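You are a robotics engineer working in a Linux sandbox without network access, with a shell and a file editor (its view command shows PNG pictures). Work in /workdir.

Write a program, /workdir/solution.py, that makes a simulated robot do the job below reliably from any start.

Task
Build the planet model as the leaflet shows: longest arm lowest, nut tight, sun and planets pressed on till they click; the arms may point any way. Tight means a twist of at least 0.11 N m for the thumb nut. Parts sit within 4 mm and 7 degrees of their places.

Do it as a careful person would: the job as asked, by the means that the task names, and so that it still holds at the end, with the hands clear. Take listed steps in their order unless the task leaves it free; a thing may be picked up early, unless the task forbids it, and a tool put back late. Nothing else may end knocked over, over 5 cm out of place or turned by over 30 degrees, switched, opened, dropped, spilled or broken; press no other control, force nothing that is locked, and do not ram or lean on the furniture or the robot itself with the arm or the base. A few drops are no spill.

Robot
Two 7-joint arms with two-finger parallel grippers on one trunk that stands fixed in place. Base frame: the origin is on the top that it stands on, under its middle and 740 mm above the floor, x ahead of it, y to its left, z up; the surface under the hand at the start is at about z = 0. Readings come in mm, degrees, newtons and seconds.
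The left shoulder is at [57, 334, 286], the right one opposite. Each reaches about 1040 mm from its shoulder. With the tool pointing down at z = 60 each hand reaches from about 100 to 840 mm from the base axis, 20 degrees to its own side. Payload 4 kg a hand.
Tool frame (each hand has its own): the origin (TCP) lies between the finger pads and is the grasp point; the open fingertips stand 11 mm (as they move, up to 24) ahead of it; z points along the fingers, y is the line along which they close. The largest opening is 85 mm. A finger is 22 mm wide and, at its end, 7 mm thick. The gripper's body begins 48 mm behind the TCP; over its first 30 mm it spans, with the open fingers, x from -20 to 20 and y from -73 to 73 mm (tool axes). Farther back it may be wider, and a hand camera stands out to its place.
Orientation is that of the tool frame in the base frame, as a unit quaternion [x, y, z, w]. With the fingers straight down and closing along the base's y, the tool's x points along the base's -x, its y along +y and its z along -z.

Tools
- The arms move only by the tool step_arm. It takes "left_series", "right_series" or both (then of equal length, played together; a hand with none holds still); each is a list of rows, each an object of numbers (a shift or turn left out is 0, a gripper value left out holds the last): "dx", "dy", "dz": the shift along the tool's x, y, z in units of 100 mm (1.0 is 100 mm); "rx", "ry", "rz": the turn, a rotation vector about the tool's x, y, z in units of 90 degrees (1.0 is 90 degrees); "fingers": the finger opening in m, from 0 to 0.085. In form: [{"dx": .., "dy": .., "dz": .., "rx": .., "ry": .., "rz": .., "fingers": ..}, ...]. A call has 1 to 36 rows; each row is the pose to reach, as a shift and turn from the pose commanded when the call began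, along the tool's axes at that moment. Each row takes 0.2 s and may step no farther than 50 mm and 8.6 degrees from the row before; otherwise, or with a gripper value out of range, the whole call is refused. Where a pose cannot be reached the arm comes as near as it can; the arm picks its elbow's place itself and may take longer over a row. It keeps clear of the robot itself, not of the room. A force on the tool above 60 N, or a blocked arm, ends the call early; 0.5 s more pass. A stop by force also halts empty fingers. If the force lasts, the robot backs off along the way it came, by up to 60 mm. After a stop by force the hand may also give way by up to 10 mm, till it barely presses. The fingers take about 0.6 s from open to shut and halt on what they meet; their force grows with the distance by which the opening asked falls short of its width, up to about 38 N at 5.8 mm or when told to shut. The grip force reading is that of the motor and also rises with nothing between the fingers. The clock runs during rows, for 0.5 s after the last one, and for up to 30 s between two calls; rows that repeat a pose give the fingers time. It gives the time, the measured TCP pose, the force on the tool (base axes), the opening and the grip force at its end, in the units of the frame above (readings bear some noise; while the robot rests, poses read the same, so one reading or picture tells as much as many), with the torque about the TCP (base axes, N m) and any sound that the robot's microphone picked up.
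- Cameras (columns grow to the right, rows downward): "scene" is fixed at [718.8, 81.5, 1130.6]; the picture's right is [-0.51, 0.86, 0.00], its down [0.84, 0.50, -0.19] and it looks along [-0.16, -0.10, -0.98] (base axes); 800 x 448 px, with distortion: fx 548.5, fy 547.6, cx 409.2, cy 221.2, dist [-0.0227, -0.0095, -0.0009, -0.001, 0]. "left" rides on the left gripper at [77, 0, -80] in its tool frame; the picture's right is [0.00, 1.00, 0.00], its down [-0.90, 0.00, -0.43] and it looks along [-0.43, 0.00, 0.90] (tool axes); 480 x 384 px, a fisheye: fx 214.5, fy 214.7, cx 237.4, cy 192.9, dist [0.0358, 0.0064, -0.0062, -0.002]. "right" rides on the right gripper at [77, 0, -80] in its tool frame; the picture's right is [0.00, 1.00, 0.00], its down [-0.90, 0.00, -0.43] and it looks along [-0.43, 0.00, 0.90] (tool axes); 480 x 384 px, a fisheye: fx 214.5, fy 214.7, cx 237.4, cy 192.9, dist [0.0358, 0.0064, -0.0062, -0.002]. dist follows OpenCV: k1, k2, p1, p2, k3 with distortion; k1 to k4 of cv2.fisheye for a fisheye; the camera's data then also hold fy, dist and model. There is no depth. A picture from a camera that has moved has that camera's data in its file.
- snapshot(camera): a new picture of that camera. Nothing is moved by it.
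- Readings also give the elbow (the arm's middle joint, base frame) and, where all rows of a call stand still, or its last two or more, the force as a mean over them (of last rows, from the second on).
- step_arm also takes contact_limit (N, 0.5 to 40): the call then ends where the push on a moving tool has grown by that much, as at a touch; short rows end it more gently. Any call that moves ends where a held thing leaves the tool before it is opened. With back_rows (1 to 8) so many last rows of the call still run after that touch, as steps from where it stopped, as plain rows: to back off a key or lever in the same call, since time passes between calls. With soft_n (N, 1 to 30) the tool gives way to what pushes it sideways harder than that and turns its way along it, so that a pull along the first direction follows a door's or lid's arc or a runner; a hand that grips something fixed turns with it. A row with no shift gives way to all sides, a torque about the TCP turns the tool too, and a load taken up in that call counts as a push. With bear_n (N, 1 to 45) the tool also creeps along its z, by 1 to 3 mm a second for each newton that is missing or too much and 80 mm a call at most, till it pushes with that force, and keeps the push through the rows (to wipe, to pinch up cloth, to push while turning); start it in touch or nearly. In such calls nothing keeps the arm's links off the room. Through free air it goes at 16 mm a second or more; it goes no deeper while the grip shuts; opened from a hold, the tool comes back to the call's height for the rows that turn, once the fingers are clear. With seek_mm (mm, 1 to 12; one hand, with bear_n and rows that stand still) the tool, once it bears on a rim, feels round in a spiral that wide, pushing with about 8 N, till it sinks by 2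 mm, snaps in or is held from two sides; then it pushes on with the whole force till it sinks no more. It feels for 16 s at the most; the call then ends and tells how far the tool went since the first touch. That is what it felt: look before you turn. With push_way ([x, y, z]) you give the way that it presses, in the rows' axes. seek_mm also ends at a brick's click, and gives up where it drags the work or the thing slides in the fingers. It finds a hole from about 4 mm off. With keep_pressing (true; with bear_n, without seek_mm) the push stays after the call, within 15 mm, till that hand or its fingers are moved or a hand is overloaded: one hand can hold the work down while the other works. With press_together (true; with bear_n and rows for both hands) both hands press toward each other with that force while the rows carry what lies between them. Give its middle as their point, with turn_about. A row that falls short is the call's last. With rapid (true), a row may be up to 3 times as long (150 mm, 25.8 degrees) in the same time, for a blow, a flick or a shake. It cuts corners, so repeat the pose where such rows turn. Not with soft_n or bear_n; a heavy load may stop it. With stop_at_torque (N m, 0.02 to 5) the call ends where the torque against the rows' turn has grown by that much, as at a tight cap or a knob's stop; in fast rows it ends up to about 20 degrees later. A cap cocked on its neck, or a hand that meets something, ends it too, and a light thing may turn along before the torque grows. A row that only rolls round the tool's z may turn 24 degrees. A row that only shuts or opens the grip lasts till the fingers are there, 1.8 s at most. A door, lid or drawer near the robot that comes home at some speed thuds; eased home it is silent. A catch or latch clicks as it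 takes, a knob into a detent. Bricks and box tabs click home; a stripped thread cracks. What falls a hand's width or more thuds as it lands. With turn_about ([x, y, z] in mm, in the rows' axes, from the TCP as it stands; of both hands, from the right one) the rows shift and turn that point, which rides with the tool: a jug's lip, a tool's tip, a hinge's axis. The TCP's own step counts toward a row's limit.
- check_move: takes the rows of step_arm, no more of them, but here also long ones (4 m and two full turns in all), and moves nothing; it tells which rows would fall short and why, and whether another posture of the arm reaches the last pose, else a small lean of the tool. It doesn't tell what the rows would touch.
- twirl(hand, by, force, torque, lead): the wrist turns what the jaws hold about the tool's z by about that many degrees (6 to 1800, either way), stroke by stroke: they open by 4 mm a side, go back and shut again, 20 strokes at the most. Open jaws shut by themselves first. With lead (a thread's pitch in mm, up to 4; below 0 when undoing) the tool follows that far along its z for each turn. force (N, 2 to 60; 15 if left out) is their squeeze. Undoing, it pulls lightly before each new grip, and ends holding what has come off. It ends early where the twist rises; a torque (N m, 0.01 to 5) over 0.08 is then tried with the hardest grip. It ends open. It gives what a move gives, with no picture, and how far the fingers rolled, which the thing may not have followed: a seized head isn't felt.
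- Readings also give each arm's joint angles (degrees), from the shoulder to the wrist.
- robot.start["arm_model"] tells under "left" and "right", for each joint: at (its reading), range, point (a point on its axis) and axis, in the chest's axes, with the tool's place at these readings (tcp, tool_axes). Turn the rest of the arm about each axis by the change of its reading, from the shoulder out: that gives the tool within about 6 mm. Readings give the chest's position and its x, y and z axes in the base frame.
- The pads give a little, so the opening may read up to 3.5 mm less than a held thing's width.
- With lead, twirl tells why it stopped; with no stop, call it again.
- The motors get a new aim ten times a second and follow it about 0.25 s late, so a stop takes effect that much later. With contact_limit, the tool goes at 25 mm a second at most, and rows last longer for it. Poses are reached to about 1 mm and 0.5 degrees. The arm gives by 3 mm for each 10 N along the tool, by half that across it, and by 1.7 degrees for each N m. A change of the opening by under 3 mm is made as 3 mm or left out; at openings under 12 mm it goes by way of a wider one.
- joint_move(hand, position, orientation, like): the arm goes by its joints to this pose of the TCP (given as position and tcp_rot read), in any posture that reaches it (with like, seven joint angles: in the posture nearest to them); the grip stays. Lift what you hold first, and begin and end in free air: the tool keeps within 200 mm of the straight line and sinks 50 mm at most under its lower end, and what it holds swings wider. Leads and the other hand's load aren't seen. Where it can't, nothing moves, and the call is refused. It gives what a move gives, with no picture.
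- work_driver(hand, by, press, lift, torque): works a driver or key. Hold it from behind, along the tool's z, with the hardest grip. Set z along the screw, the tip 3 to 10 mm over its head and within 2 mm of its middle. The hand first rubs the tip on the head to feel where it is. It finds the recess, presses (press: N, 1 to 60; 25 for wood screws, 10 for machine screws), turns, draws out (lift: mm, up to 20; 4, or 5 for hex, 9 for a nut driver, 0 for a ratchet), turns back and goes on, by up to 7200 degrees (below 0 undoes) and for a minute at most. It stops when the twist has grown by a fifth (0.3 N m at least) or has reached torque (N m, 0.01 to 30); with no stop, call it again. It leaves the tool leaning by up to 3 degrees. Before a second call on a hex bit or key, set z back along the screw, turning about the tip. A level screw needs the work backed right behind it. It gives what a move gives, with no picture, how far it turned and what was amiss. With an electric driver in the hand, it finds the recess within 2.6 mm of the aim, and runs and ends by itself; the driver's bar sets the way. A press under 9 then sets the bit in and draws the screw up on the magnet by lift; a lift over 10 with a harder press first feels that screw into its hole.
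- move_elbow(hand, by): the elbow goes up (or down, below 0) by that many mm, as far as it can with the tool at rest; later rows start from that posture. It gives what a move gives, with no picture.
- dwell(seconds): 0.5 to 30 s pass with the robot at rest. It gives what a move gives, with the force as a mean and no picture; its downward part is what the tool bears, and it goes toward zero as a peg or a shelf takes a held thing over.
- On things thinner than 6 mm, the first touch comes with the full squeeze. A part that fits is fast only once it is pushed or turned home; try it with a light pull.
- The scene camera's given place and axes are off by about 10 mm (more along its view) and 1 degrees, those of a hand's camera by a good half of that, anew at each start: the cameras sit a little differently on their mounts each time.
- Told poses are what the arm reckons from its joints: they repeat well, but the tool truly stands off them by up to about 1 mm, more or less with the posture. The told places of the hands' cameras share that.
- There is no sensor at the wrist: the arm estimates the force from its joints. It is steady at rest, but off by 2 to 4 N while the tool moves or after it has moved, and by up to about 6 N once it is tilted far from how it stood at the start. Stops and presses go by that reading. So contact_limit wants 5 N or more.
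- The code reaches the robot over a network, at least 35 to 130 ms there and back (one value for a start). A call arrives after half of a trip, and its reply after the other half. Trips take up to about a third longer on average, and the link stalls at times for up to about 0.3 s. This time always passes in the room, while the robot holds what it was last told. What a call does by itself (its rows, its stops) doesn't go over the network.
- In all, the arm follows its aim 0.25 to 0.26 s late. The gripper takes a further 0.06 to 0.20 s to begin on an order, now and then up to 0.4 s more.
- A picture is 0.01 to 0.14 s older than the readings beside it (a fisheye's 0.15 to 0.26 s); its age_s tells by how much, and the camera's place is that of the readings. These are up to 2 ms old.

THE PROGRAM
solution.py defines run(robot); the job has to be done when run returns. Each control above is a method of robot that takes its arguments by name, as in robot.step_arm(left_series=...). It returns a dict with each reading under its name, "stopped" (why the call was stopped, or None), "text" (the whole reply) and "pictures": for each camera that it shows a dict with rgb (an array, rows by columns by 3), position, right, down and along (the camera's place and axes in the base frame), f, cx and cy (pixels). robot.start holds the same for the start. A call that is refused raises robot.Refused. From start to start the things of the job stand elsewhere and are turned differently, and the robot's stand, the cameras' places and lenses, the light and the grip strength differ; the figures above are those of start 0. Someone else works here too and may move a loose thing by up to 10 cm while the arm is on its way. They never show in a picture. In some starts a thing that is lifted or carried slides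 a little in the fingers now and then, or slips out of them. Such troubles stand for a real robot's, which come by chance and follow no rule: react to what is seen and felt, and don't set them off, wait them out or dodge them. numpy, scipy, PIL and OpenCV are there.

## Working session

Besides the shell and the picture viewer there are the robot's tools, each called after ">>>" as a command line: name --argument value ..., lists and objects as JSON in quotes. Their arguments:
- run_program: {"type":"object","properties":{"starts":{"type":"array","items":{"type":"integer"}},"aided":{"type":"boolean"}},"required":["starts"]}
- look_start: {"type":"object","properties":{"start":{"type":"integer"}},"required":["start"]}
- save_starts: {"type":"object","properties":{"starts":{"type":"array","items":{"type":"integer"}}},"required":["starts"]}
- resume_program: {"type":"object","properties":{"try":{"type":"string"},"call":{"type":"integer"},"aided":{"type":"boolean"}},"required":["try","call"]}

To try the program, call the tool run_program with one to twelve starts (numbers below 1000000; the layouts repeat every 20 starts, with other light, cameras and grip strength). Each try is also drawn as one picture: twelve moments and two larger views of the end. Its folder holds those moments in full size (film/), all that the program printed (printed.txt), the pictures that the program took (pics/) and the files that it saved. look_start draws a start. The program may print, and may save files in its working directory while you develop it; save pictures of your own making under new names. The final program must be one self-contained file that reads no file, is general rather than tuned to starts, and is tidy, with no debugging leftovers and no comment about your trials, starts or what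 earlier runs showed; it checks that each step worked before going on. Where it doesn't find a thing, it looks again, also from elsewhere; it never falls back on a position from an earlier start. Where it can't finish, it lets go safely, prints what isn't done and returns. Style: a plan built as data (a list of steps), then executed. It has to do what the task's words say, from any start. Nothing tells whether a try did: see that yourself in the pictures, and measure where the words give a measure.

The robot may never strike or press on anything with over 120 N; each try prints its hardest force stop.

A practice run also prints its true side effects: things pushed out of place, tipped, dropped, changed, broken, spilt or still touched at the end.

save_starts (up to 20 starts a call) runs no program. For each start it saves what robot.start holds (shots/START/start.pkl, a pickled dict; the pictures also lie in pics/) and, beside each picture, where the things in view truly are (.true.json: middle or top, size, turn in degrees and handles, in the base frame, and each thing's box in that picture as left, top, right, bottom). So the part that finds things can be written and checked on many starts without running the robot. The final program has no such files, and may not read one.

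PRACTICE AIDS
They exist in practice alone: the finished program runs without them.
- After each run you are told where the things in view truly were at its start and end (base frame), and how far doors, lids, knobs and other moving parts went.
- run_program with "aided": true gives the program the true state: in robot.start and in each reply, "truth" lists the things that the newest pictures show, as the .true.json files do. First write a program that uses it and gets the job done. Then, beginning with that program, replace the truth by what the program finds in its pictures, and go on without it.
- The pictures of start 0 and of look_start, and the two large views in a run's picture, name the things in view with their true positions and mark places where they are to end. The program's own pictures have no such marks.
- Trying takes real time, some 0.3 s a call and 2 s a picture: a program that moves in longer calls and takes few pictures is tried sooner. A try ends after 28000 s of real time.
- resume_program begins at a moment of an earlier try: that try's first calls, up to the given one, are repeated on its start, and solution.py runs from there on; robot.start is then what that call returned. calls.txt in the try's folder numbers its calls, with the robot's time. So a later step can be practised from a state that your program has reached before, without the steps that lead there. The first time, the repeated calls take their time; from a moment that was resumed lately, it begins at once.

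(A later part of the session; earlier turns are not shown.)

```bash
cd /workdir/dev; cat p5_room.py p7_shop.py
```

```text
# ---------------------------------------------------------------- the room: table, board, leaflet

WOOD, WOOD_SPREAD = (0.1, 0.25, -0.31), (0.35, 0.06, 0.08)
BOARD_TOP, BOARD_RIM = 8.0, 7.0
LEAFLET_WIDTH, LEAFLET_LENGTH, LEAFLET_LEAN = 430.0, 305.0, 30.0
DIAL_RADIUS, DIAL_TOP, DIAL_RINGS = 85.0, 25.8, (57.4, 78.2)
FIRST_SEAT, POST_TOP, PIN_TOP = 28.0, 140.0, 116.0


def find_dial(views):
    """The middle of the dial, which is darker and bluer than the mat and has a brass boss; or None."""
    best, middle = 0.45, None
    for view in views:
        grid = plan_grid(Pose(at_height(view.eye, 0)), (-650, -650), (650, 650), 4, DIAL_TOP)
        tones = view.tones(grid)
        seen = (~np.isnan(tones)).astype(np.float32)
        boss, face, mat = (ring_mean(np.nan_to_num(tones), *ring) / np.maximum(ring_mean(seen, *ring), 0.3)
                           for ring in ((0, 6), (8, 20), (24, 29)))
        score = np.clip([(face - mat)[..., 2] / 0.25, (mat - face)[..., 0] / 0.25, (mat - boss)[..., 2] / 0.75], 0, 1.2)
        score = score.prod(0) ** (1 / 2) * unit(view.eye - grid)[..., 2] ** 0.5 * ring_mean(seen, 0, 20)[..., 0]
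        if score.max() > best:
            best, middle = score.max(), grid.reshape(-1, 3)[score.argmax()]
    return middle if middle is None else at_height(middle, 0)


def balance_colours(hand, views, dial):
    """Take the mat round the dial as the measure for a camera's brightness and colour cast."""
    ring = joined(*(circle(dial + UP * BOARD_TOP, UP, radius, 90) for radius in (105, 115, 125)))[0]
    tones = np.concatenate([view.tones(ring) for view in views])
    if np.isfinite(tones[:, 0]).sum() > 60:
        hand.mat_tone = hand.mat_tone + np.nanmedian(tones, 0)


def dial_rings(middle):
    return joined(*(circle(middle + UP * DIAL_TOP, UP, radius, 72) for radius in DIAL_RINGS))


def fit_dial(views, middle, rise=0.01):
    """The dial's middle from its two gold rings, and how well they fit."""
    views = [view.variant(thin_lines=True) for view in views]
    return fit_outline(views, lambda p, view: dial_rings(p), middle, (20, 20, rise), (5, 4, 3, 2))


def find_pad(views, side):
    """Where the root of the light strip on a pad's side is, and the pixel at which it is seen."""
    view = views[0]
    root = Pose(view.tool.to_world([11, side * (view.gap / 2 + 3.9), tip_reach(view.gap) - 38.0]), view.tool.R)
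    grid = plan_grid(root @ Pose((0, 0, 0), [[0, 0, 1], [1, 0, 0], [0, 1, 0]]), (-14, -12), (14, 32), 0.1, 0)
    light = sample(np.min([view.rgb for view in views], 0).mean(-1, dtype=np.float32), view.project(grid))
    across_strip, along_strip = np.gradient(cv2.GaussianBlur(light, (0, 0), 3))
    long_edges = cv2.blur(across_strip, (180, 1), anchor=(0, 0))
    score = np.roll(long_edges, 26, 0).clip(0) * np.roll(-long_edges, -26, 0).clip(0) * cv2.blur(along_strip, (1, 36)).clip(0)
    score[:40] = score[-40:] = score[:, 240:] = 0
    return root.p, view.project(grid.reshape(-1, 3)[score.argmax()])


def fit_mount(hand, views):
    """Find how a camera sits on its mount and how far the hand is off its told height, so that the views of
    the dial and of the pads all agree. Returns the dial's middle."""
    sightings = []
    for view in views:
        rough = find_dial([view])
        if rough is not None:
            middle, quality = fit_dial([view], rough, rise=20)
            if quality > 0.5:
                sightings.append((view, view.camera().to_local(middle + UP * DIAL_TOP)))
    if len(sightings) < 3:
        raise Trouble(f"the {hand.side} camera does not see the dial well enough")

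    def disagreement(numbers, pads):
        mount, middle = numbers[:6], numbers[6:]
        dial = [view.camera(mount).to_world(local) - middle - UP * DIAL_TOP for view, local in sightings]
        pixels = [views[0].project(root, mount) - pixel for root, pixel in pads]
        return np.r_[np.ravel(np.divide(dial, (0.35, 0.35, 0.8))), np.ravel(pixels) / 0.25,
                     mount / (5, 5, 9, 0.6, 0.6, 0.6), middle[2] / 1.5]

    numbers = np.zeros(9)
    for sides in ((), (1, -1), (1, -1)):
        numbers = least_squares(disagreement, numbers, loss="soft_l1", f_scale=2, args=([find_pad(views, side) for side in sides],)).x
        hand.mount_error = numbers[:6]
    hand.offset, hand.aim = hand.offset - UP * numbers[8], hand.aim.shifted(-UP * numbers[8])
    return at_height(numbers[6:], 0)


class Room:
    """The fixed things. The bench frame lies under the board's middle, x away from the robot, y along the board."""

    def __init__(self, views, dial, columns):
        self.columns = np.array(columns)
        self.find_board(views, dial)
        grid = plan_grid(self.bench, (-600, -900), (400, 900), 2.5, 0.0)
        self.find_table(self.bench.to_local(grid), likeness(plan_picture(views, grid), WOOD, WOOD_SPREAD))
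        self.find_leaflet(views)

    def find_board(self, views, dial):
        grid = plan_grid(Pose(dial), (-650, -650), (650, 650), 2.5, BOARD_TOP)
        mat = (cv2.blur(likeness(plan_picture(views, grid), (0, 0, 0), (0.3, 0.06, 0.06)), (3, 3)) > 0.5).astype(np.uint8)
        _, labels = cv2.connectedComponents(cv2.morphologyEx(mat, cv2.MORPH_OPEN, np.ones((5, 5), np.uint8)))
        near = np.linalg.norm(grid - dial, axis=-1) < DIAL_RADIUS + 45
        touching = np.bincount(labels[near & (labels > 0)])
        if not touching.any():
            raise Trouble("the board is not to be seen")
        points = grid[np.isin(labels, np.flatnonzero(touching > 0.1 * touching.max()))][:, :2]
        middle, size, angle = cv2.minAreaRect(points.astype(np.float32))
        front = heading(angle + (90 if size[0] > size[1] else 0))
        self.bench = Pose(at_height(middle, 0), turn(UP * bearing(front * np.sign(front[:2] @ middle))))
        self.board = np.array([min(size) / 2 + BOARD_RIM + 1, max(size) / 2 + BOARD_RIM + 1, BOARD_TOP])

    def find_table(self, grid, wood):
        """How far the wooden top was seen to go; walls may stand beyond its ends."""
        wooden = cv2.morphologyEx((wood > 0.5).astype(np.uint8), cv2.MORPH_OPEN, np.ones((9, 9), np.uint8))
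        _, labels = cv2.connectedComponents(wooden)
        beside = (np.abs(grid[..., :2]) < self.board[:2] + 30).all(-1) & (labels > 0)
        points = grid[np.isin(labels, labels[beside])][:, :2]
        self.table = np.array([np.minimum(points.min(0, initial=0), -self.board[:2]),
                               np.maximum(points.max(0, initial=0), self.board[:2])])
        columns = self.bench.to_local(self.columns)[:, 1]
        self.walls = min(self.table[0, 1], columns.min() - 200), max(self.table[1, 1], columns.max() + 100)

    def find_leaflet(self, views):
        """The leaflet's lower edge: a straight stretch of paper of its width, with wood before and beside it."""
        best, width = -np.inf, int(LEAFLET_WIDTH / 2.5)
        for angle in np.arange(-12, 12.1, 1.5):
            frame = self.bench @ Pose((-self.board[0], 0, 0), turn(UP * angle))
            grid = plan_grid(frame, (-220, -520), (30, 520), 2.5, 0.0)
            tones = plan_picture(views, grid)
            paper = likeness(tones, (0.1, 0.06, -0.05), (0.6, 0.08, 0.09)) - likeness(tones, WOOD, WOOD_SPREAD)
            inside, longer = cv2.blur(paper, (width, 5)), cv2.blur(paper, (width + 40, 5))
            beside = (longer * (width + 40) - inside * width) / 40
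            score = (inside - 0.4 * beside)[:-5] - inside[5:]
            if score.max() > best:
                row, column = np.unravel_index(score.argmax(), score.shape)
                best, self.leaflet = score.max(), Pose(grid[row + 3, column], frame.R @ turn([0, -LEAFLET_LEAN, 0]))

    def leaflet_filling(self):
        spots = itertools.product(np.arange(-LEAFLET_WIDTH / 2 + 6, LEAFLET_WIDTH / 2, 11), np.arange(6, LEAFLET_LENGTH, 11))
        points = self.leaflet.to_world([(0, y, z) for y, z in spots])
        return np.column_stack([points, np.full(len(points), 8.0)])

    def floor_height(self, points, margin=0.0):
        return BOARD_TOP * (np.abs(self.bench.to_local(points)[..., :2]) < self.board[:2] + margin).all(-1)

    def floor_distance(self, points):
        return np.minimum(points[..., 2], box_distance(self.bench.to_local(points), -self.board, self.board))

    def wall_distance(self, points):
        """The distance to the leaflet, the walls and the robot's own columns."""
        along = self.bench.to_local(points)[..., 1]
        sheet = box_distance(self.leaflet.to_local(points), np.array([-250, -LEAFLET_WIDTH / 2, -40]),
                             np.array([0, LEAFLET_WIDTH / 2, LEAFLET_LENGTH]))
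        column = np.linalg.norm(points[..., None, :2] - self.columns[:, :2], axis=-1).min(-1) - 62
        return np.minimum.reduce([sheet, along - self.walls[0], self.walls[1] - along,
                                  np.maximum(column, points[..., 2] - 350)])

# ---------------------------------------------------------------- moving about without touching anything

CARRY_HEIGHT = 200.0


def viewing_pose(target, distance, axes, back=10.0, aside=0.0):
    """The tool's pose that shows a point at this distance from the camera, back degrees towards the fingers."""
    ahead = np.array([77 - distance * math.sin(math.radians(back)), aside, distance * math.cos(math.radians(back)) - 80])
    return Pose(target - axes @ ahead, axes)


class Workshop:
    """The two hands and all that is known about the things around them."""

    def __init__(self, robot):
        readings = {name: value for name, value in robot.start.items() if name.startswith(("left_", "right_"))}
        self.robot, self.hands = robot, [Hand(robot, side, readings) for side in ("left", "right")]
        self.room = self.post = None
        self.parts, self.pegs, self.parked = model_parts(), np.zeros((0, 4)), {}

    def other(self, hand):
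        return self.hands[hand is self.hands[0]]

    def nearer_hands(self, point):
        return sorted(self.hands, key=lambda hand: -point[1] * hand.links.column[1])

    def held_by(self, hand):
        return [part for part in self.parts.values() if part.holder is hand]

    def obstacles(self, without=()):
        """Balls (x, y, z, radius) that fill the post, the pegs and all parts that are not held."""
        post = [[*at_height(self.post, z), 4.5] for z in np.arange(POST_TOP - 4, FIRST_SEAT, -5)]
        parts = [part.filling() for part in self.parts.values() if part.pose and not part.holder and part not in without]
        return np.concatenate([post, self.pegs] + parts)

    def ground_distance(self, points):
        from_post = np.linalg.norm(points[..., :2] - self.post[:2], axis=-1)
        dial = np.maximum(from_post - DIAL_RADIUS - 1, points[..., 2] - np.where(from_post < 28, FIRST_SEAT, DIAL_TOP))
        return np.minimum(self.room.floor_distance(points), dial)

    def gripper_room(self, pose, gap, obstacles):
        """The room that the gripper has at a pose beyond what it needs; the pads need least."""
        boxes = gripper_boxes(gap)
        needed = np.array([1.0] * 4 + [4.0] * 4 + [4.5] * 7)
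        corners = pose.to_world(box_points(boxes))
        room = min((self.ground_distance(corners).min(1) - needed + 0.4).min(),
                   (self.room.wall_distance(corners).min(1) - needed - 8).min())
        near = obstacles[np.linalg.norm(obstacles[:, :3] - pose.p + 150 * pose.R[:, 2], axis=1) < 250]
        if len(near):
            gaps = box_distance(pose.to_local(near[:, :3])[:, None], boxes[:, :3], boxes[:, 3:]) - near[:, 3:]
            room = min(room, (gaps - needed).min())
        return room

    def arm_room(self, hand, pose, mind_other=True):
        """The degrees or millimetres that the arm has to spare at a pose; below zero it cannot be there."""
        q = hand.links.solve(pose)
        if q is None:
            return -99.0
        links = hand.links.middle_line(q)
        room = min(hand.links.slack(q) - 3, self.room.wall_distance(links[:-5]).min() - 75, links[:-5, 2].min() - 90)
        if mind_other and self.other(hand) in self.parked:
            room = min(room, np.linalg.norm(links[:, None] - self.parked[self.other(hand)][1], axis=-1).min() - 140)
        return room

    def load_room(self, balls, obstacles):
        """The room that a part with this filling would have."""
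        between = np.linalg.norm(balls[:, None, :3] - obstacles[:, :3], axis=-1) - obstacles[:, 3]
        nearest = [between.min(1), self.ground_distance(balls[:, :3]), self.room.wall_distance(balls[:, :3]) - 8]
        return (np.minimum.reduce(nearest) - balls[:, 3]).min()

    def room_at(self, hand, pose, obstacles, gap=None):
        loads = [self.load_room(part.filling(pose @ part.grip), obstacles) for part in self.held_by(hand)]
        return min([self.gripper_room(pose, hand.gap if gap is None else gap, obstacles)] + loads)

    def can_stay(self, hand, pose, gap=None, room=8):
        return self.arm_room(hand, pose) > 2 and self.room_at(hand, pose, self.obstacles(), gap) > room

    def is_free(self, hand, way, gap, mind_other=True):
        """Close to things, the hand may only go straight up and down or along its fingers."""
        obstacles, start = self.obstacles(), hand.pose
        least = min(-3, self.arm_room(hand, start, mind_other) - 3)
        for goal in way:
            shift, poses = goal.p - start.p, hand.between(start, goal, 12)
            straight = min(norm(shift[:2]), norm((shift @ goal.R)[:2])) < 4 and turned(goal.R, start.R) < 6
            ends = min(self.room_at(hand, end, obstacles, gap) for end in (start, goal))
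            needed = np.clip(ends - 1.5, -np.inf if straight else 5, 12)
            if (any(self.arm_room(hand, pose, mind_other) < least for pose in poses[::-3])
                    or any(self.room_at(hand, pose, obstacles, gap) < needed for pose in poses)):
                return False
            start = goal
        return True

    def ways(self, hand, goal):
        """Lists of poses that lead to a goal: straight, by way of more and more height, and by way of the post."""
        yield [goal]
        start, heights = hand.pose, (130, CARRY_HEIGHT, 260, 330, 420)
        for detour, height, back_first, back_last in itertools.product((False, True), heights, (0, 60), (0, 60, 100)):
            first, last = backed(start, back_first), backed(goal, back_last)
            up, down = (Pose(at_height(end.p, max(end.p[2], height)), end.R) for end in (first, last))
            over_post = Pose(at_height(self.post, height), tool_axes(self.outward(hand, self.post)))
            way = [first, up] + [over_post] * detour + [down] * (back_last < 100) + [last]
            yield [pose for pose, before in zip(way, [start] + way)
                   if all(norm(pose.p - twin.p) + turned(pose.R, twin.R) > 1 for twin in (before, goal))] + [goal]

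    def way_to(self, hand, goal, gap=None, mind_other=True):
        return next((way for way in self.ways(hand, goal) if self.is_free(hand, way, max(hand.gap, gap or 0), mind_other)), None)

    def elbow_leeway(self, hand, way):
        """How far the elbow may swing out on a way without coming near a wall or straightening the wrist."""
        postures = [q for q in map(hand.links.solve, [hand.pose] + hand.path(way)) if q is not None]
        from_walls = [self.room.wall_distance(hand.links.forward(q)[1][3]) - 85 for q in postures]
        from_flipping = [5 * (q[5] - 10) for q in postures if q[5] * math.cos(math.radians(q[4])) < 12]
        return min(from_walls + from_flipping + [160.0])

    def travel(self, hand, goal, gap=None, mind_other=True):
        if mind_other:
            self.park(self.other(hand))
        way = self.way_to(hand, goal, gap, mind_other)
        if not way:
            raise Trouble(f"the {hand.side} hand has no free way to {goal.p.round()}")
        hand.move(*way, gap=gap, leeway=self.elbow_leeway(hand, way))
        if mind_other and goal.p[2] > CARRY_HEIGHT + 80:
            hand.straighten()

    def park_at(self, hand, pose):
        """Set where a hand waits while the other one works."""
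        self.parked[hand] = pose, hand.links.middle_line(hand.links.solve(pose))

    @contextlib.contextmanager
    def parked_at(self, hand, pose):
        usual = self.parked[hand]
        self.park_at(hand, pose)
        try:
            yield
        finally:
            self.parked[hand] = usual

    def park(self, hand):
        pose = self.parked[hand][0]
        if norm(pose.p - hand.pose.p) > 10:
            self.travel(hand, pose, mind_other=False)

    def outward(self, hand, point):
        """The yaw at which the camera faces away from the shoulder and the last joint is at its middle."""
        return bearing(point - hand.links.column)

    def look_at(self, point, distance, hands=None, yaw=None, aside=0.0):
        """A list with a view of a point from above, by the first hand and pose that can give it; or an empty one."""
        for pitch, farther, swing in itertools.product((0, 20, 40, -20), (0, 40, 100), (0, 45, -45, 90, -90, 140, -140)):
            for hand in hands or self.nearer_hands(point):
                axes = tool_axes((self.outward(hand, point) if yaw is None else yaw) + swing, pitch)
                pose, gap = viewing_pose(point, distance + farther, axes, aside=aside), None if self.held_by(hand) else 85
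                if self.can_stay(hand, pose, gap) and self.way_to(hand, pose, gap):
                    self.travel(hand, pose, gap)
                    return [hand.look()]
        return []

    def choose_parking(self):
        for hand in self.hands:
            angles = np.sign(hand.links.column[1]) * np.array([30, 15, 0])
            poses = (Pose(hand.links.column + 320 * heading(angle) + UP * 440, tool_axes(angle)) for angle in angles)
            self.park_at(hand, next((pose for pose in poses if self.can_stay(hand, pose, 85)), hand.pose))

    def find_room(self):
        """Find the model's base, the board and the leaflet, and turn both cameras outward."""
        views = [View(hand, self.robot.start["pictures"][hand.side]) for hand in self.hands]
        for hand in self.hands:
            hand.swing_to(Pose(at_height(hand.pose.p, 350), tool_axes(self.outward(hand, hand.pose.p))))
            views.append(hand.look())
        self.post = find_dial(views)
        if self.post is None:
            raise Trouble("the model's base is not to be seen")
        for hand in self.hands:
            balance_colours(hand, [view for view in views if view.hand is hand], self.post)
        self.room = Room(views, self.post, [hand.links.column for hand in self.hands] + [np.zeros(3)])
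        self.choose_parking()
        return views

    def calibrate(self, hand):
        """Look at the dial from several sides to learn how this hand's camera truly sits."""
        views, dial = [], self.post + UP * DIAL_TOP
        for yaw, pitch, distance, back, aside in ((70, 0, 260, 10, 0), (0, 0, 260, 15, -110), (0, 0, 200, 0, 0),
                                                  (0, 0, 260, 15, 110), (0, 25, 260, 15, 0), (-70, 0, 340, 10, 0),
                                                  (-70, 0, 210, 5, 0)):
            pose = viewing_pose(dial, distance, tool_axes(self.outward(hand, dial) + yaw, pitch), back, aside)
            if self.can_stay(hand, pose) and self.way_to(hand, pose):
                self.travel(hand, pose)
                views.append(hand.look())
        self.post = fit_mount(hand, views)
        balance_colours(hand, views, self.post)
        return views

    def survey(self, hand, distance=290.0, rows=5):
        """Views of the board and the table round it, on this hand's side."""
        depth, length, _ = self.room.board
        spots = [(x, y) for number, y in enumerate(np.linspace(-length - 70, length + 30, rows))
                 for x in (-depth - 30, depth - 60)[::1 if number % 2 else -1]]
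        points = [self.room.bench.to_world([x, y, 0]) for x, y in spots]
        points = [point for point in points if self.nearer_hands(point)[0] is hand]
        return [view for point in points[::1 if hand.side == "left" else -1] for view in self.look_at(point, distance)]
```

```bash
cd /workdir/dev; cat p6_model.py
```

```text
# ---------------------------------------------------------------- the model's parts, and finding them

HUB_RADIUS, HUB_HEIGHT, BAR_WIDTH = 25.0, 9.1, 12.0
COLLAR_SEAT = FIRST_SEAT + 8 * HUB_HEIGHT + 6.0
NUT_SEAT, THREAD_LENGTH, THREAD_PITCH = COLLAR_SEAT + 13.0, 6.0, 1.0
GRIP_PITCHES = (0, -10, 10, -20, 20, -32, 32, -45, 45, 60)
PLAN_STEP = 1.5
CLEAR_CONTRAST = (0.35, 0.15, 0.2)


class Plan:
    """The table and the board, or else the dial, seen from above at several heights, without the things that are known."""

    def __init__(self, views, room, known, middle, reach, dial=None):
        self.views = [view.without(np.concatenate([known, room.leaflet_filling()])) for view in views]
        self.bench, middle = room.bench, room.bench.to_local(middle)[:2]
        self.low = np.maximum(middle - reach, np.maximum(room.table[0], -room.board[:2] - 260) - 30)
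        self.grid = plan_grid(room.bench, self.low, np.minimum(middle + reach, room.table[1] + 30), PLAN_STEP, 0.0)
        self.grid[..., 2] = room.floor_height(self.grid)
        local = room.bench.to_local(self.grid)[..., :2]
        off_board = (np.abs(local) - room.board[:2]).max(-1)
        self.room = room
        self.likely = ((local > room.table[0]) & (local < room.table[1])).all(-1) * np.interp(off_board, (140, 200), (1.0, 0.6))
        self.free, self.pictures = (room.wall_distance(self.grid) > 0).astype(np.uint8), {}
        if dial is not None:
            self.grid[..., 2] = DIAL_TOP
            self.likely = 0.8 * (np.linalg.norm(self.grid[..., :2] - dial[:2], axis=-1) < DIAL_RADIUS)

    def pixels(self, points):
        return (self.bench.to_local(points)[..., :2] - self.low)[..., ::-1] / PLAN_STEP

    def tones(self, height):
        if height not in self.pictures:
            self.pictures[height] = plan_picture(self.views, self.grid + UP * height, 330)
        return np.where(self.free[..., None], self.pictures[height], np.float32("nan"))

    def peaks(self, score, least, apart):
        """The places where a score is at its highest, best first."""
        score = disc(score, 0, 0.2 * apart) * self.likely
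        highest = score == ndimage.maximum_filter(score, 2 * int(apart / PLAN_STEP) + 1)
        cells = np.argwhere(highest & (score > least))
        return sorted(((score[tuple(cell)], self.grid[tuple(cell)]) for cell in cells), key=lambda peak: -peak[0])

    def floors(self, spot):
        """The heights on which a thing at this spot may rest: at the board's edge, the table and the board."""
        return {spot[2]} if spot[2] > BOARD_TOP else {self.room.floor_height(spot, margin) for margin in (-8, 8)}

    def pegs(self):
        """Small things that stand on the mat, as balls."""
        tones = self.tones(4)
        middle, round_it = seen_mean(tones, 0, 2), seen_mean(tones, 6.5, 9.5)
        score = contrast(middle, round_it) * np.isfinite(middle[..., 0]) * disc(likeness(tones, (-0.15, 0, 0), (0.5, 0.08, 0.08)), 6.5, 9.5) ** 3
        return np.reshape([[*(spot + UP * 4), 4.0] for _, spot in self.peaks(score, 0.4, 6) if spot[2] > 0], (-1, 4))

    def take_out(self, part):
        for ball in part.filling():
            cv2.circle(self.free, whole_numbers(self.pixels(ball[:3])), round(ball[3] / PLAN_STEP + 1), 0, -1)


def disc(image, inner, outer):
    return ring_mean(image, inner / PLAN_STEP, outer / PLAN_STEP)


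def seen_mean(tones, inner, outer):
    seen = disc(np.isfinite(tones).astype(np.float32), inner, outer)
    return disc(np.nan_to_num(tones), inner, outer) / np.where(seen > 0.4, seen, np.float32("nan"))


def all_round(image, distance):
    """Twelve copies of a plan's picture, shifted this far in all directions."""
    return [np.roll(image, shift, (0, 1)) for shift in whole_numbers(circle(np.zeros(3), UP, distance / PLAN_STEP, 12)[0][:, :2])]


def contrast(a, b):
    """From 0 for equal tones towards 1 for clearly different ones."""
    return np.tanh(np.nan_to_num(np.linalg.norm((a - b) / CLEAR_CONTRAST, axis=-1), nan=0.6))


def ring_filling(radius, size, count):
    return np.column_stack([circle(np.zeros(3), UP, radius, count)[0], np.full(count, size)])


def seen_share(views, points, tone, spread):
    """How much these points have a tone in the views, and the share of them that is visible."""
    tones = np.concatenate([view.tones(points(view.eye)) for view in views])
    visible = np.isfinite(tones[:, 0])
    return likeness(tones, tone, spread).sum() / max(visible.sum(), 1), visible.mean()


class Part:
    """A piece of the model. Its frame lies in the middle of its body, with z along its hole."""

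    hole, leeway, least_sure = 0.0, (4, 4, 3, 0.01, 0.01, 0.01), 0.27
    leeway_in_hand = (0.5, 0.15, 0.7, 0.01, 0.01, 0.01)

    def __init__(self, name, radius, half_height, tone, spread):
        self.name, self.radius, self.half_height, self.tone, self.spread = name, radius, half_height, tone, spread
        self.balls, self.depth = np.array([[0, 0, 0, radius]]), min(half_height - 1.5, 9.0)
        self.pose = self.last_seen = self.holder = self.grip = self.taken = self.width = None
        self.mounted = self.clicked = self.stood_upright = False
        self.not_at, self.poor_grips = [], []

    def filling(self, pose=None):
        """Balls (x, y, z, radius) that fill the part."""
        return np.column_stack([(pose or self.pose).to_world(self.balls[:, :3]), self.balls[:, 3]])

    def colour(self, views, pose):
        """How much of the part's colour is at a pose, and how much of that place the views show."""
        return seen_share(views, lambda eye: circle(pose.p, eye - pose.p, 0.55 * self.radius, 16)[0], self.tone, self.spread)

    def shows_at(self, views, pose):
        colour, seen = self.colour(views, pose)
        return seen > 0.15 and colour > 0.25

    def match(self, plan):
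        """How much each place of the plan has this part's colour and hole, and differs from all that is round it."""
        tones = plan.tones(min((9, 13, 24), key=lambda height: abs(height - self.half_height * (2 if self.hole else 1))))
        body = (self.hole and self.hole + 1.5, 0.8 * self.radius)
        inside, near = seen_mean(tones, *body), seen_mean(tones, 0, 2)
        apart = np.sort([contrast(beside, inside) for beside in all_round(near, self.radius + 3.5)], 0)[1:4].mean(0)
        blurred = 0.85 * likeness(tones, 0.65 * np.array(self.tone), self.spread) * (self.radius < 10)
        score = disc(np.maximum(likeness(tones, self.tone, self.spread), blurred), *body) * apart
        return score * np.clip(0.6 + 0.6 * np.nan_to_num(inside - near)[..., 0], 0.6, 1) if self.hole else score

    def candidates(self, plan):
        return [(score, Pose(at_height(spot, floor + self.half_height)))
                for score, spot in plan.peaks(self.match(plan), 0.2, self.radius) for floor in plan.floors(spot)]

    def ways_to_lie(self, pose):
        return [pose]

    def fit_once(self, views, pose, reaches):
        return fit_pose(views, self.outline, pose, self.leeway, reaches)

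    def fit(self, views, pose):
        """The part's pose from its outline, beginning with each way in which it may lie there."""
        best, chosen = 0.0, pose
        for guess in self.ways_to_lie(pose):
            fitted, quality = self.fit_once(views, guess, (6, 4, 2.5))
            if quality > best + 0.02:
                best, chosen = quality, fitted
            if best > 0.85:
                break
        return self.fit_once(views, chosen, (2.5, 1.5))

    def search(self, plan):
        """The likeliest pose in a plan, or None; the place where the part was seen last counts for more."""
        sure, chosen = self.least_sure, None
        candidates = [(score * (1.4 if self.last_seen is not None and norm(rough.p - self.last_seen) < 12 else 1), rough)
                      for score, rough in self.candidates(plan) if all(norm(rough.p - spot) > 10 for spot in self.not_at)]
        for score, rough in sorted(candidates, key=lambda entry: -entry[0])[:8]:
            if score > sure:
                pose, quality = self.fit(best_views(plan.views, rough.p, 3), rough)
                if score * quality > sure:
                    sure, chosen = score * quality, pose
        return chosen

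    def fit_in_hand(self, view):
        """Correct how the part sits between the fingers: near where it was taken, unless it has slid."""
        guess, spread = view.tool @ Pose(self.taken, self.grip.R), np.r_[self.leeway_in_hand, 30 / self.radius]
        pose, quality = fit_pose([view], self.outline, guess, spread, (5, 3, 2, 1.5), view.tool.R)
        if quality < 0.55 or norm(pose.p - guess.p) > 1.3:
            tries = [fit_pose([view], self.outline, guess.shifted(view.tool.R[:, 2] * slid), spread * (2.5, 1, 4, 1, 1, 1, 1),
                              (7, 4, 2.5, 1.5), view.tool.R) for slid in (0, 5)]
            pose, quality = max(tries + [(pose, quality - 0.03)], key=lambda entry: entry[1])
            if quality > 0.3:
                self.taken = view.tool.to_local(pose.p)
        if quality > 0.3:
            self.grip = view.tool.inverse() @ pose
        return quality

    def hole_axes(self):
        return [self.pose.R[:, 2]]

    def grips(self):
        """Ways to take the part as (cost, the tool's pose, width): across its hole, and as nearly along it as can be."""
        for axis in self.hole_axes():
            for yaw, pitch in itertools.product([*range(0, 360, 15), bearing(axis), bearing(-axis)], GRIP_PITCHES):
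                R = tool_axes(yaw, pitch)
                left_over = angle_between(axis, -R[:, 2]) + 60 * abs(axis @ R[:, 1])
                for depth, offset in itertools.product(sorted({self.depth, 3.5, 1.0}), (0, -3, 3, -6, 6)):
                    tcp = self.pose.p - R @ [offset, 0, tip_reach(2 * self.radius) - depth]
                    cost = left_over + 0.25 * abs(pitch) + 0.25 * offset ** 2 + 1.5 * (self.depth - depth) + 20 * (depth < 3)
                    yield cost, Pose(tcp, R), 2 * self.radius


class Ball(Part):
    """The socket opens towards -z."""

    socket_doubt = 16.0  # degrees by which the socket's direction may be misjudged

    def __init__(self, name, radius, tone, spread, socket=2.3, pin_depth=6.0):
        super().__init__(name, radius, radius - 0.3, tone, spread)
        self.body, self.socket, self.pin_depth = radius, socket, pin_depth

    @property
    def rise(self):
        """How high the mounted ball's middle is over the top of its pin."""
        return self.half_height - self.pin_depth

    def outline(self, eye):
        return sphere_outline(np.zeros(3), self.radius, eye)

    def shows_at(self, views, pose):
        """The colour alone does not tell: the bar under a planet has it too."""
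        colour, seen = self.colour(views, pose)
        return seen > 0.15 and colour * fit_pose(views, self.outline, pose, (1.5, 1.5, 1.5, 0.01, 0.01, 0.01), (5, 3, 2, 1.5))[1] > 0.33

    def middle_from_below(self, view, guess):
        """Where the other hand's camera sees the held ball; the two hands disagree by a few millimetres."""
        def body(eye):
            return sphere_outline(np.zeros(3), self.body, eye)

        starts = [guess, *circle(guess, view.eye - guess, 2.5, 6)[0]]
        fits = [fit_pose([view.uncovered()], body, Pose(start), (2, 2, 2, 0.01, 0.01, 0.01), (6, 4, 3, 2)) for start in starts]
        return max(fits, key=lambda fit: fit[1])[0].p

    def find_socket(self, views, middle):
        """The direction from the ball's middle to a dark spot of the socket's size, or None where none is seen."""
        number = np.arange(1500) + 0.5
        height, angle = 1 - number / 750, number * math.pi * (3 - math.sqrt(5))
        directions = np.column_stack([np.sqrt(1 - height ** 2) * np.cos(angle), np.sqrt(1 - height ** 2) * np.sin(angle), height])
        sunk = self.body - (1.8 if self.holder else 0.5)
        apart = np.arccos(np.clip(directions @ directions.T, -1, 1)) * sunk / self.socket
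        spot, round_it, points = apart < 0.75, (apart > 1.3) & (apart < 2.0), middle + sunk * directions
        darkness, weights = np.zeros(len(points)), np.full(len(points), 0.05)
        for view in views:
            facing = (unit(view.eye - points) * directions).sum(1)
            light = (view.uncovered() if self.holder else view).tones(points)[:, 0]
            seen = np.isfinite(light) & (facing > 0.25)
            inside, outside = (area @ np.where(seen, light, 0) / np.maximum(area @ seen.astype(float), 1) for area in (spot, round_it))
            weight = facing.clip(0) ** 2 * (spot @ seen.astype(float) > 0.7 * spot.sum(1))
            darkness, weights = darkness + weight * (outside - inside), weights + weight
        darkness /= weights
        if darkness.max() < (0.75 if self.holder else 0.4):
            return None
        return unit(((darkness - 0.7 * darkness.max()).clip(0) * (apart[darkness.argmax()] < 1.5)) @ directions)


class RingedBall(Ball):
    """Saturn: the radius is that of the ring."""

    leeway, leeway_in_hand, socket_doubt = (4, 4, 3, 10, 10, 0.01), (0.5, 0.15, 0.7, 0.01, 4, 0.01), 5.5

    def __init__(self, name, radius, tone, spread):
        super().__init__(name, radius, tone, spread)
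        self.body, self.half_height = 12.0, 11.7
        self.balls = np.concatenate([[[0, 0, 0, self.body]], ring_filling(radius - 2.5, 2.5, 24)])

    def outline(self, eye):
        rim = arc(np.zeros(3), UP, self.radius, eye, 180 if abs(unit(eye)[2]) > 0.65 else 135, 48)
        return joined(rim, arc(np.zeros(3), eye, self.body, UP * eye[2] + 1e-3, 75, 16))

    def ways_to_lie(self, pose):
        return [pose] + [Pose(pose.p, turn(25 * heading(angle))) for angle in range(0, 360, 60)]


class Ring(Part):
    hole, leeway, least_sure = 4.5, (4, 4, 3, 12, 12, 12), 0.13
    leeway_in_hand = (0.6, 0.15, 0.8, 0.5, 4, 0.01)

    def __init__(self, name, radius, half_height, seat, tone, spread):
        super().__init__(name, radius, half_height, tone, spread)
        self.seat, self.balls = seat, ring_filling(radius - half_height + 1, half_height, 10)

    def outline(self, eye):
        return drum_outline(self.radius, self.half_height, self.hole, eye)

    def match(self, plan):
        """A ring's rim may melt into its shadow; its hole, darker than all round it, tells it as well."""
        tones = plan.tones(13)
        light = np.nan_to_num(seen_mean(tones, 0, 2)[..., 0], nan=0.0)
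        darker = np.sort(all_round(light, self.hole + 3), 0)[1] - light
        colour = disc(likeness(tones, self.tone, self.spread), self.hole + 1.5, 0.8 * self.radius)
        return np.maximum(super().match(plan), colour * np.clip(darker / 0.4, 0, 1))

    def ways_to_lie(self, pose):
        leaning = [Pose(pose.p + UP * 2, turn(30 * heading(angle))) for angle in range(0, 360, 45)]
        on_edge = [Pose(pose.p + UP * (self.radius - self.half_height), turn(90 * heading(angle))) for angle in range(0, 180, 30)]
        return [pose] + leaning + on_edge

    def fit_once(self, views, pose, reaches):
        """A flat ring stays flat. The fit counts for less if it leans, or if the hole would have to show dark and doesn't."""
        flat, dark = pose.R[2, 2] > 0.9999, []
        pose, quality = fit_pose(views, self.outline, pose, Part.leeway if flat else self.leeway, reaches)
        for view in views:
            facing = unit(pose.to_local(view.eye))[2]
            face = pose.to_world(UP * math.copysign(self.half_height, facing))
            hole, rim = (view.tones(circle(face, pose.R[:, 2], radius, 12)[0])[:, 0].mean() for radius in (2, 7.5))
            dark.append(np.clip((rim - hole) / 0.4, 0, 1) if abs(facing) > 0.4 else 0.6)
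        return pose, quality * (0.5 + 0.5 * np.mean(np.nan_to_num(dark, nan=0.6))) * (1.0 if flat else 0.88)

    def shows_at(self, views, pose):
        return super().shows_at(views, pose) and fit_pose(views, self.outline, pose, (1, 1, 1.5, 0.01, 0.01, 0.01), (3, 2, 1.5))[1] > 0.44

    def hole_axes(self):
        return [axis for axis in (self.pose.R[:, 2], -self.pose.R[:, 2]) if axis[2] > -0.3]


class Arm(Part):
    """The bar runs along x; at its end the riser carries the pin for the planet."""

    hole, leeway, least_sure = 4.5, (4, 4, 4, 8, 8, 4), 0.18
    leeway_in_hand = (0.7, 0.5, 1.0, 2, 5, 2)

    def __init__(self, name, level, reach, tone, spread):
        super().__init__(name, HUB_RADIUS, HUB_HEIGHT / 2, (0.1, 0.25, -0.76), (0.7, 0.08, 0.15))
        self.reach, self.bar_tone, self.bar_spread = reach, tone, spread
        self.seat = FIRST_SEAT + (level + 0.5) * HUB_HEIGHT
        self.pin = np.array([reach, 0, PIN_TOP - self.seat])
        bar = [(x, y, 0, 3) for x in np.arange(reach + 3, HUB_RADIUS, -5) for y in (-3, 3)]
        riser = [(reach, 0, z, 3) for z in np.arange(self.pin[2] - 3, 3, -4)]
        self.balls = np.concatenate([ring_filling(20.5, 4.5, 22), ring_filling(12, 4.5, 10), bar, riser])

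    def bar_outline(self, eye, start):
        end = self.reach + 5
        return joined(*(line((start, y, z), (end, y, z), int(min(end - start, 100) / 3))
                        for y in (-6, 6) for z in [-2.5 if eye[1] * y > 36 else 2.5]))

    def outline(self, eye):
        return joined(drum_outline(HUB_RADIUS - 0.25, self.half_height - 0.3, self.hole, eye), self.bar_outline(eye, HUB_RADIUS + 3))

    def pin_outline(self, eye):
        """The pin, the riser and the bar's end, counted from the pin's top."""
        foot, cap, root = -UP * 6, -UP * 2, -UP * min(self.pin[2] - 4, 50)
        points, directions = self.bar_outline(eye + self.pin, max(HUB_RADIUS + 3, self.reach - 30))
        return joined(rod_outline(root, foot, 3, eye, int(norm(root - foot) / 3)), rod_outline(foot + UP, cap, 2, eye, 4),
                      arc(cap, eye - cap, 2, UP, 80, 12), (points - self.pin, directions))

    def shows_at(self, views, pose):
        bar = pose.to_world(line((HUB_RADIUS + 3, 0, 2.5), (self.reach + 4, 0, 2.5), 30)[0])
        colour, seen = seen_share(views, lambda eye: bar, self.bar_tone, self.bar_spread)
        return seen > 0.15 and colour > 0.25

    def ways_to_lie(self, pose):
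        return [pose] + [Pose(at_height(pose.p, height), turn(14 * heading(angle)) @ pose.R)
                         for height in (11, 19) for angle in range(0, 360, 90)]

    def fit(self, views, pose):
        """A shadow on the wood may pass for a short bar, but it has no brass pin on it."""
        pose, quality = super().fit(views, pose)
        near_pin = plan_grid(pose @ Pose(self.pin), (-3, -3), (4, 4), 1, -2).reshape(-1, 3)
        brass = np.mean([np.sort(likeness(view.tones(near_pin), self.tone, (0.7, 0.12, 0.25)))[-5:] for view in views])
        return pose, quality * (0.6 + 0.4 * brass if self.reach < 2 * HUB_RADIUS else 1.0)

    def bar_scores(self, tones_at, hub):
        """For each whole degree of heading, how much a bar of this arm's colour stands out there."""
        lines = np.array([[(x, y, 0) for x in np.linspace(HUB_RADIUS + 4, self.reach + 4, 30)] for y in (-3, 3, -10, 10)])
        seen = tones_at(hub + np.array([lines @ turn(UP * angle).T for angle in range(360)]))
        edges = likeness(seen[:, :2], self.bar_tone, self.bar_spread) * contrast(seen[:, :2], seen[:, 2:]) ** 2
        return np.sqrt(edges.mean(-1).prod(1))

    def candidates(self, plan):
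        """Brass hubs, each with the headings in which this arm's bar may leave it."""
        tones, found = seen_mean(plan.tones(9), 0, 1), []
        for score, spot in plan.peaks(self.match(plan), 0.25, HUB_RADIUS):
            bar = self.bar_scores(lambda points: sample(tones, plan.pixels(points), np.nan), spot)
            for angle in np.flatnonzero((bar == ndimage.maximum_filter1d(bar, 31, mode="wrap")) & (bar > 0.15)):
                found.append((score * bar[angle], Pose(spot + UP * self.half_height, turn(UP * angle))))
        return sorted(found, key=lambda entry: -entry[0])

    def grips(self):
        """By the bar with the camera over the hub, or by the hub's rim; the tool follows the arm's tilt if it can."""
        tilt = rotvec_of(turn_onto(self.pose.R[:, 2], UP))
        post = self.pose.to_world(line((0, 0, 0), UP * (POST_TOP - self.seat), 25)[0])
        places = [(abs(x - 47) / 2, (x, 0, 0), 180, BAR_WIDTH) for x in (47, 40, 55, 70) if x < self.reach - 24]
        places += [(self.reach / 4 + abs(yaw) / 15, (0, 0, 0), yaw, 2 * HUB_RADIUS) for yaw in range(-180, 180, 15)]
        leans = [(level, 0) for level in (0, 0.5, 1)[:1 + 2 * (norm(tilt) > 2)]] + [(0, pitch) for pitch in (12, -12, 24, -24)]
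        for (cost, place, yaw, width), (level, pitch), depth in itertools.product(places, leans, (3.5, 2.5, 1.5)):
            R = turn(level * tilt) @ self.pose.R @ tool_axes(yaw, pitch)
            tip = self.pose.to_world(place) + self.pose.R[:, 2] * (11 * math.sin(math.radians(abs(pitch))) - depth)
            tool, boxes = Pose(tip - R[:, 2] * tip_reach(width), R), gripper_boxes(width)
            meets_post = box_distance(tool.to_local(post)[:, None], boxes[:, :3], boxes[:, 3:]).min() < 7.5
            yield cost + level * norm(tilt) + 1.5 * abs(pitch) + 8 * (3.5 - depth) + 60 * meets_post, tool, width


def model_parts():
    """All parts by name, the easiest to tell first."""
    planets = {  # radius, its pin's distance from the post, tone, spread of the tone
        "Neptune": (10.3, 205, (-0.1, 0.14, 0.68), (0.7, 0.15, 0.2)),
        "Uranus": (10.3, 181, (0.1, -0.64, 0.0), (0.7, 0.2, 0.12)),
        "Saturn": (19.8, 150, (0.2, 0.21, -0.68), (0.7, 0.08, 0.2)),
        "Jupiter": (15.3, 116, (0.1, 0.53, -0.47), (0.7, 0.12, 0.15)),
        "Mars": (7.8, 92, (-0.2, 0.83, -0.08), (0.7, 0.25, 0.15)),
        "Earth": (9.3, 73, (-0.15, -0.44, 0.35), (0.7, 0.2, 0.4)),
        "Venus": (8.6, 54, (0.55, 0.07, -0.04), (0.45, 0.08, 0.1)),
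        "Mercury": (7.3, 36, (-0.55, 0.31, -0.24), (0.5, 0.08, 0.11))}
    parts = [Arm(f"{name} arm", level, *planet[1:]) for level, (name, planet) in enumerate(planets.items())]
    parts += [Ball("sun", 24.0, (0.1, 0.35, -1.05), (0.7, 0.18, 0.25), socket=4.0, pin_depth=13.0)]
    parts += [(RingedBall if name == "Saturn" else Ball)(name, planet[0], *planet[2:]) for name, planet in planets.items()]
    parts[-1:-1] = [Ring("collar", 10.8, 6.0, COLLAR_SEAT, (-0.05, 0.24, -0.68), (0.7, 0.08, 0.16)),
                    Ring("nut", 13.6, 7.0, NUT_SEAT + THREAD_LENGTH, (-0.7, 0.03, 0.02), (0.5, 0.07, 0.08))]
    return {part.name: part for part in parts}
```

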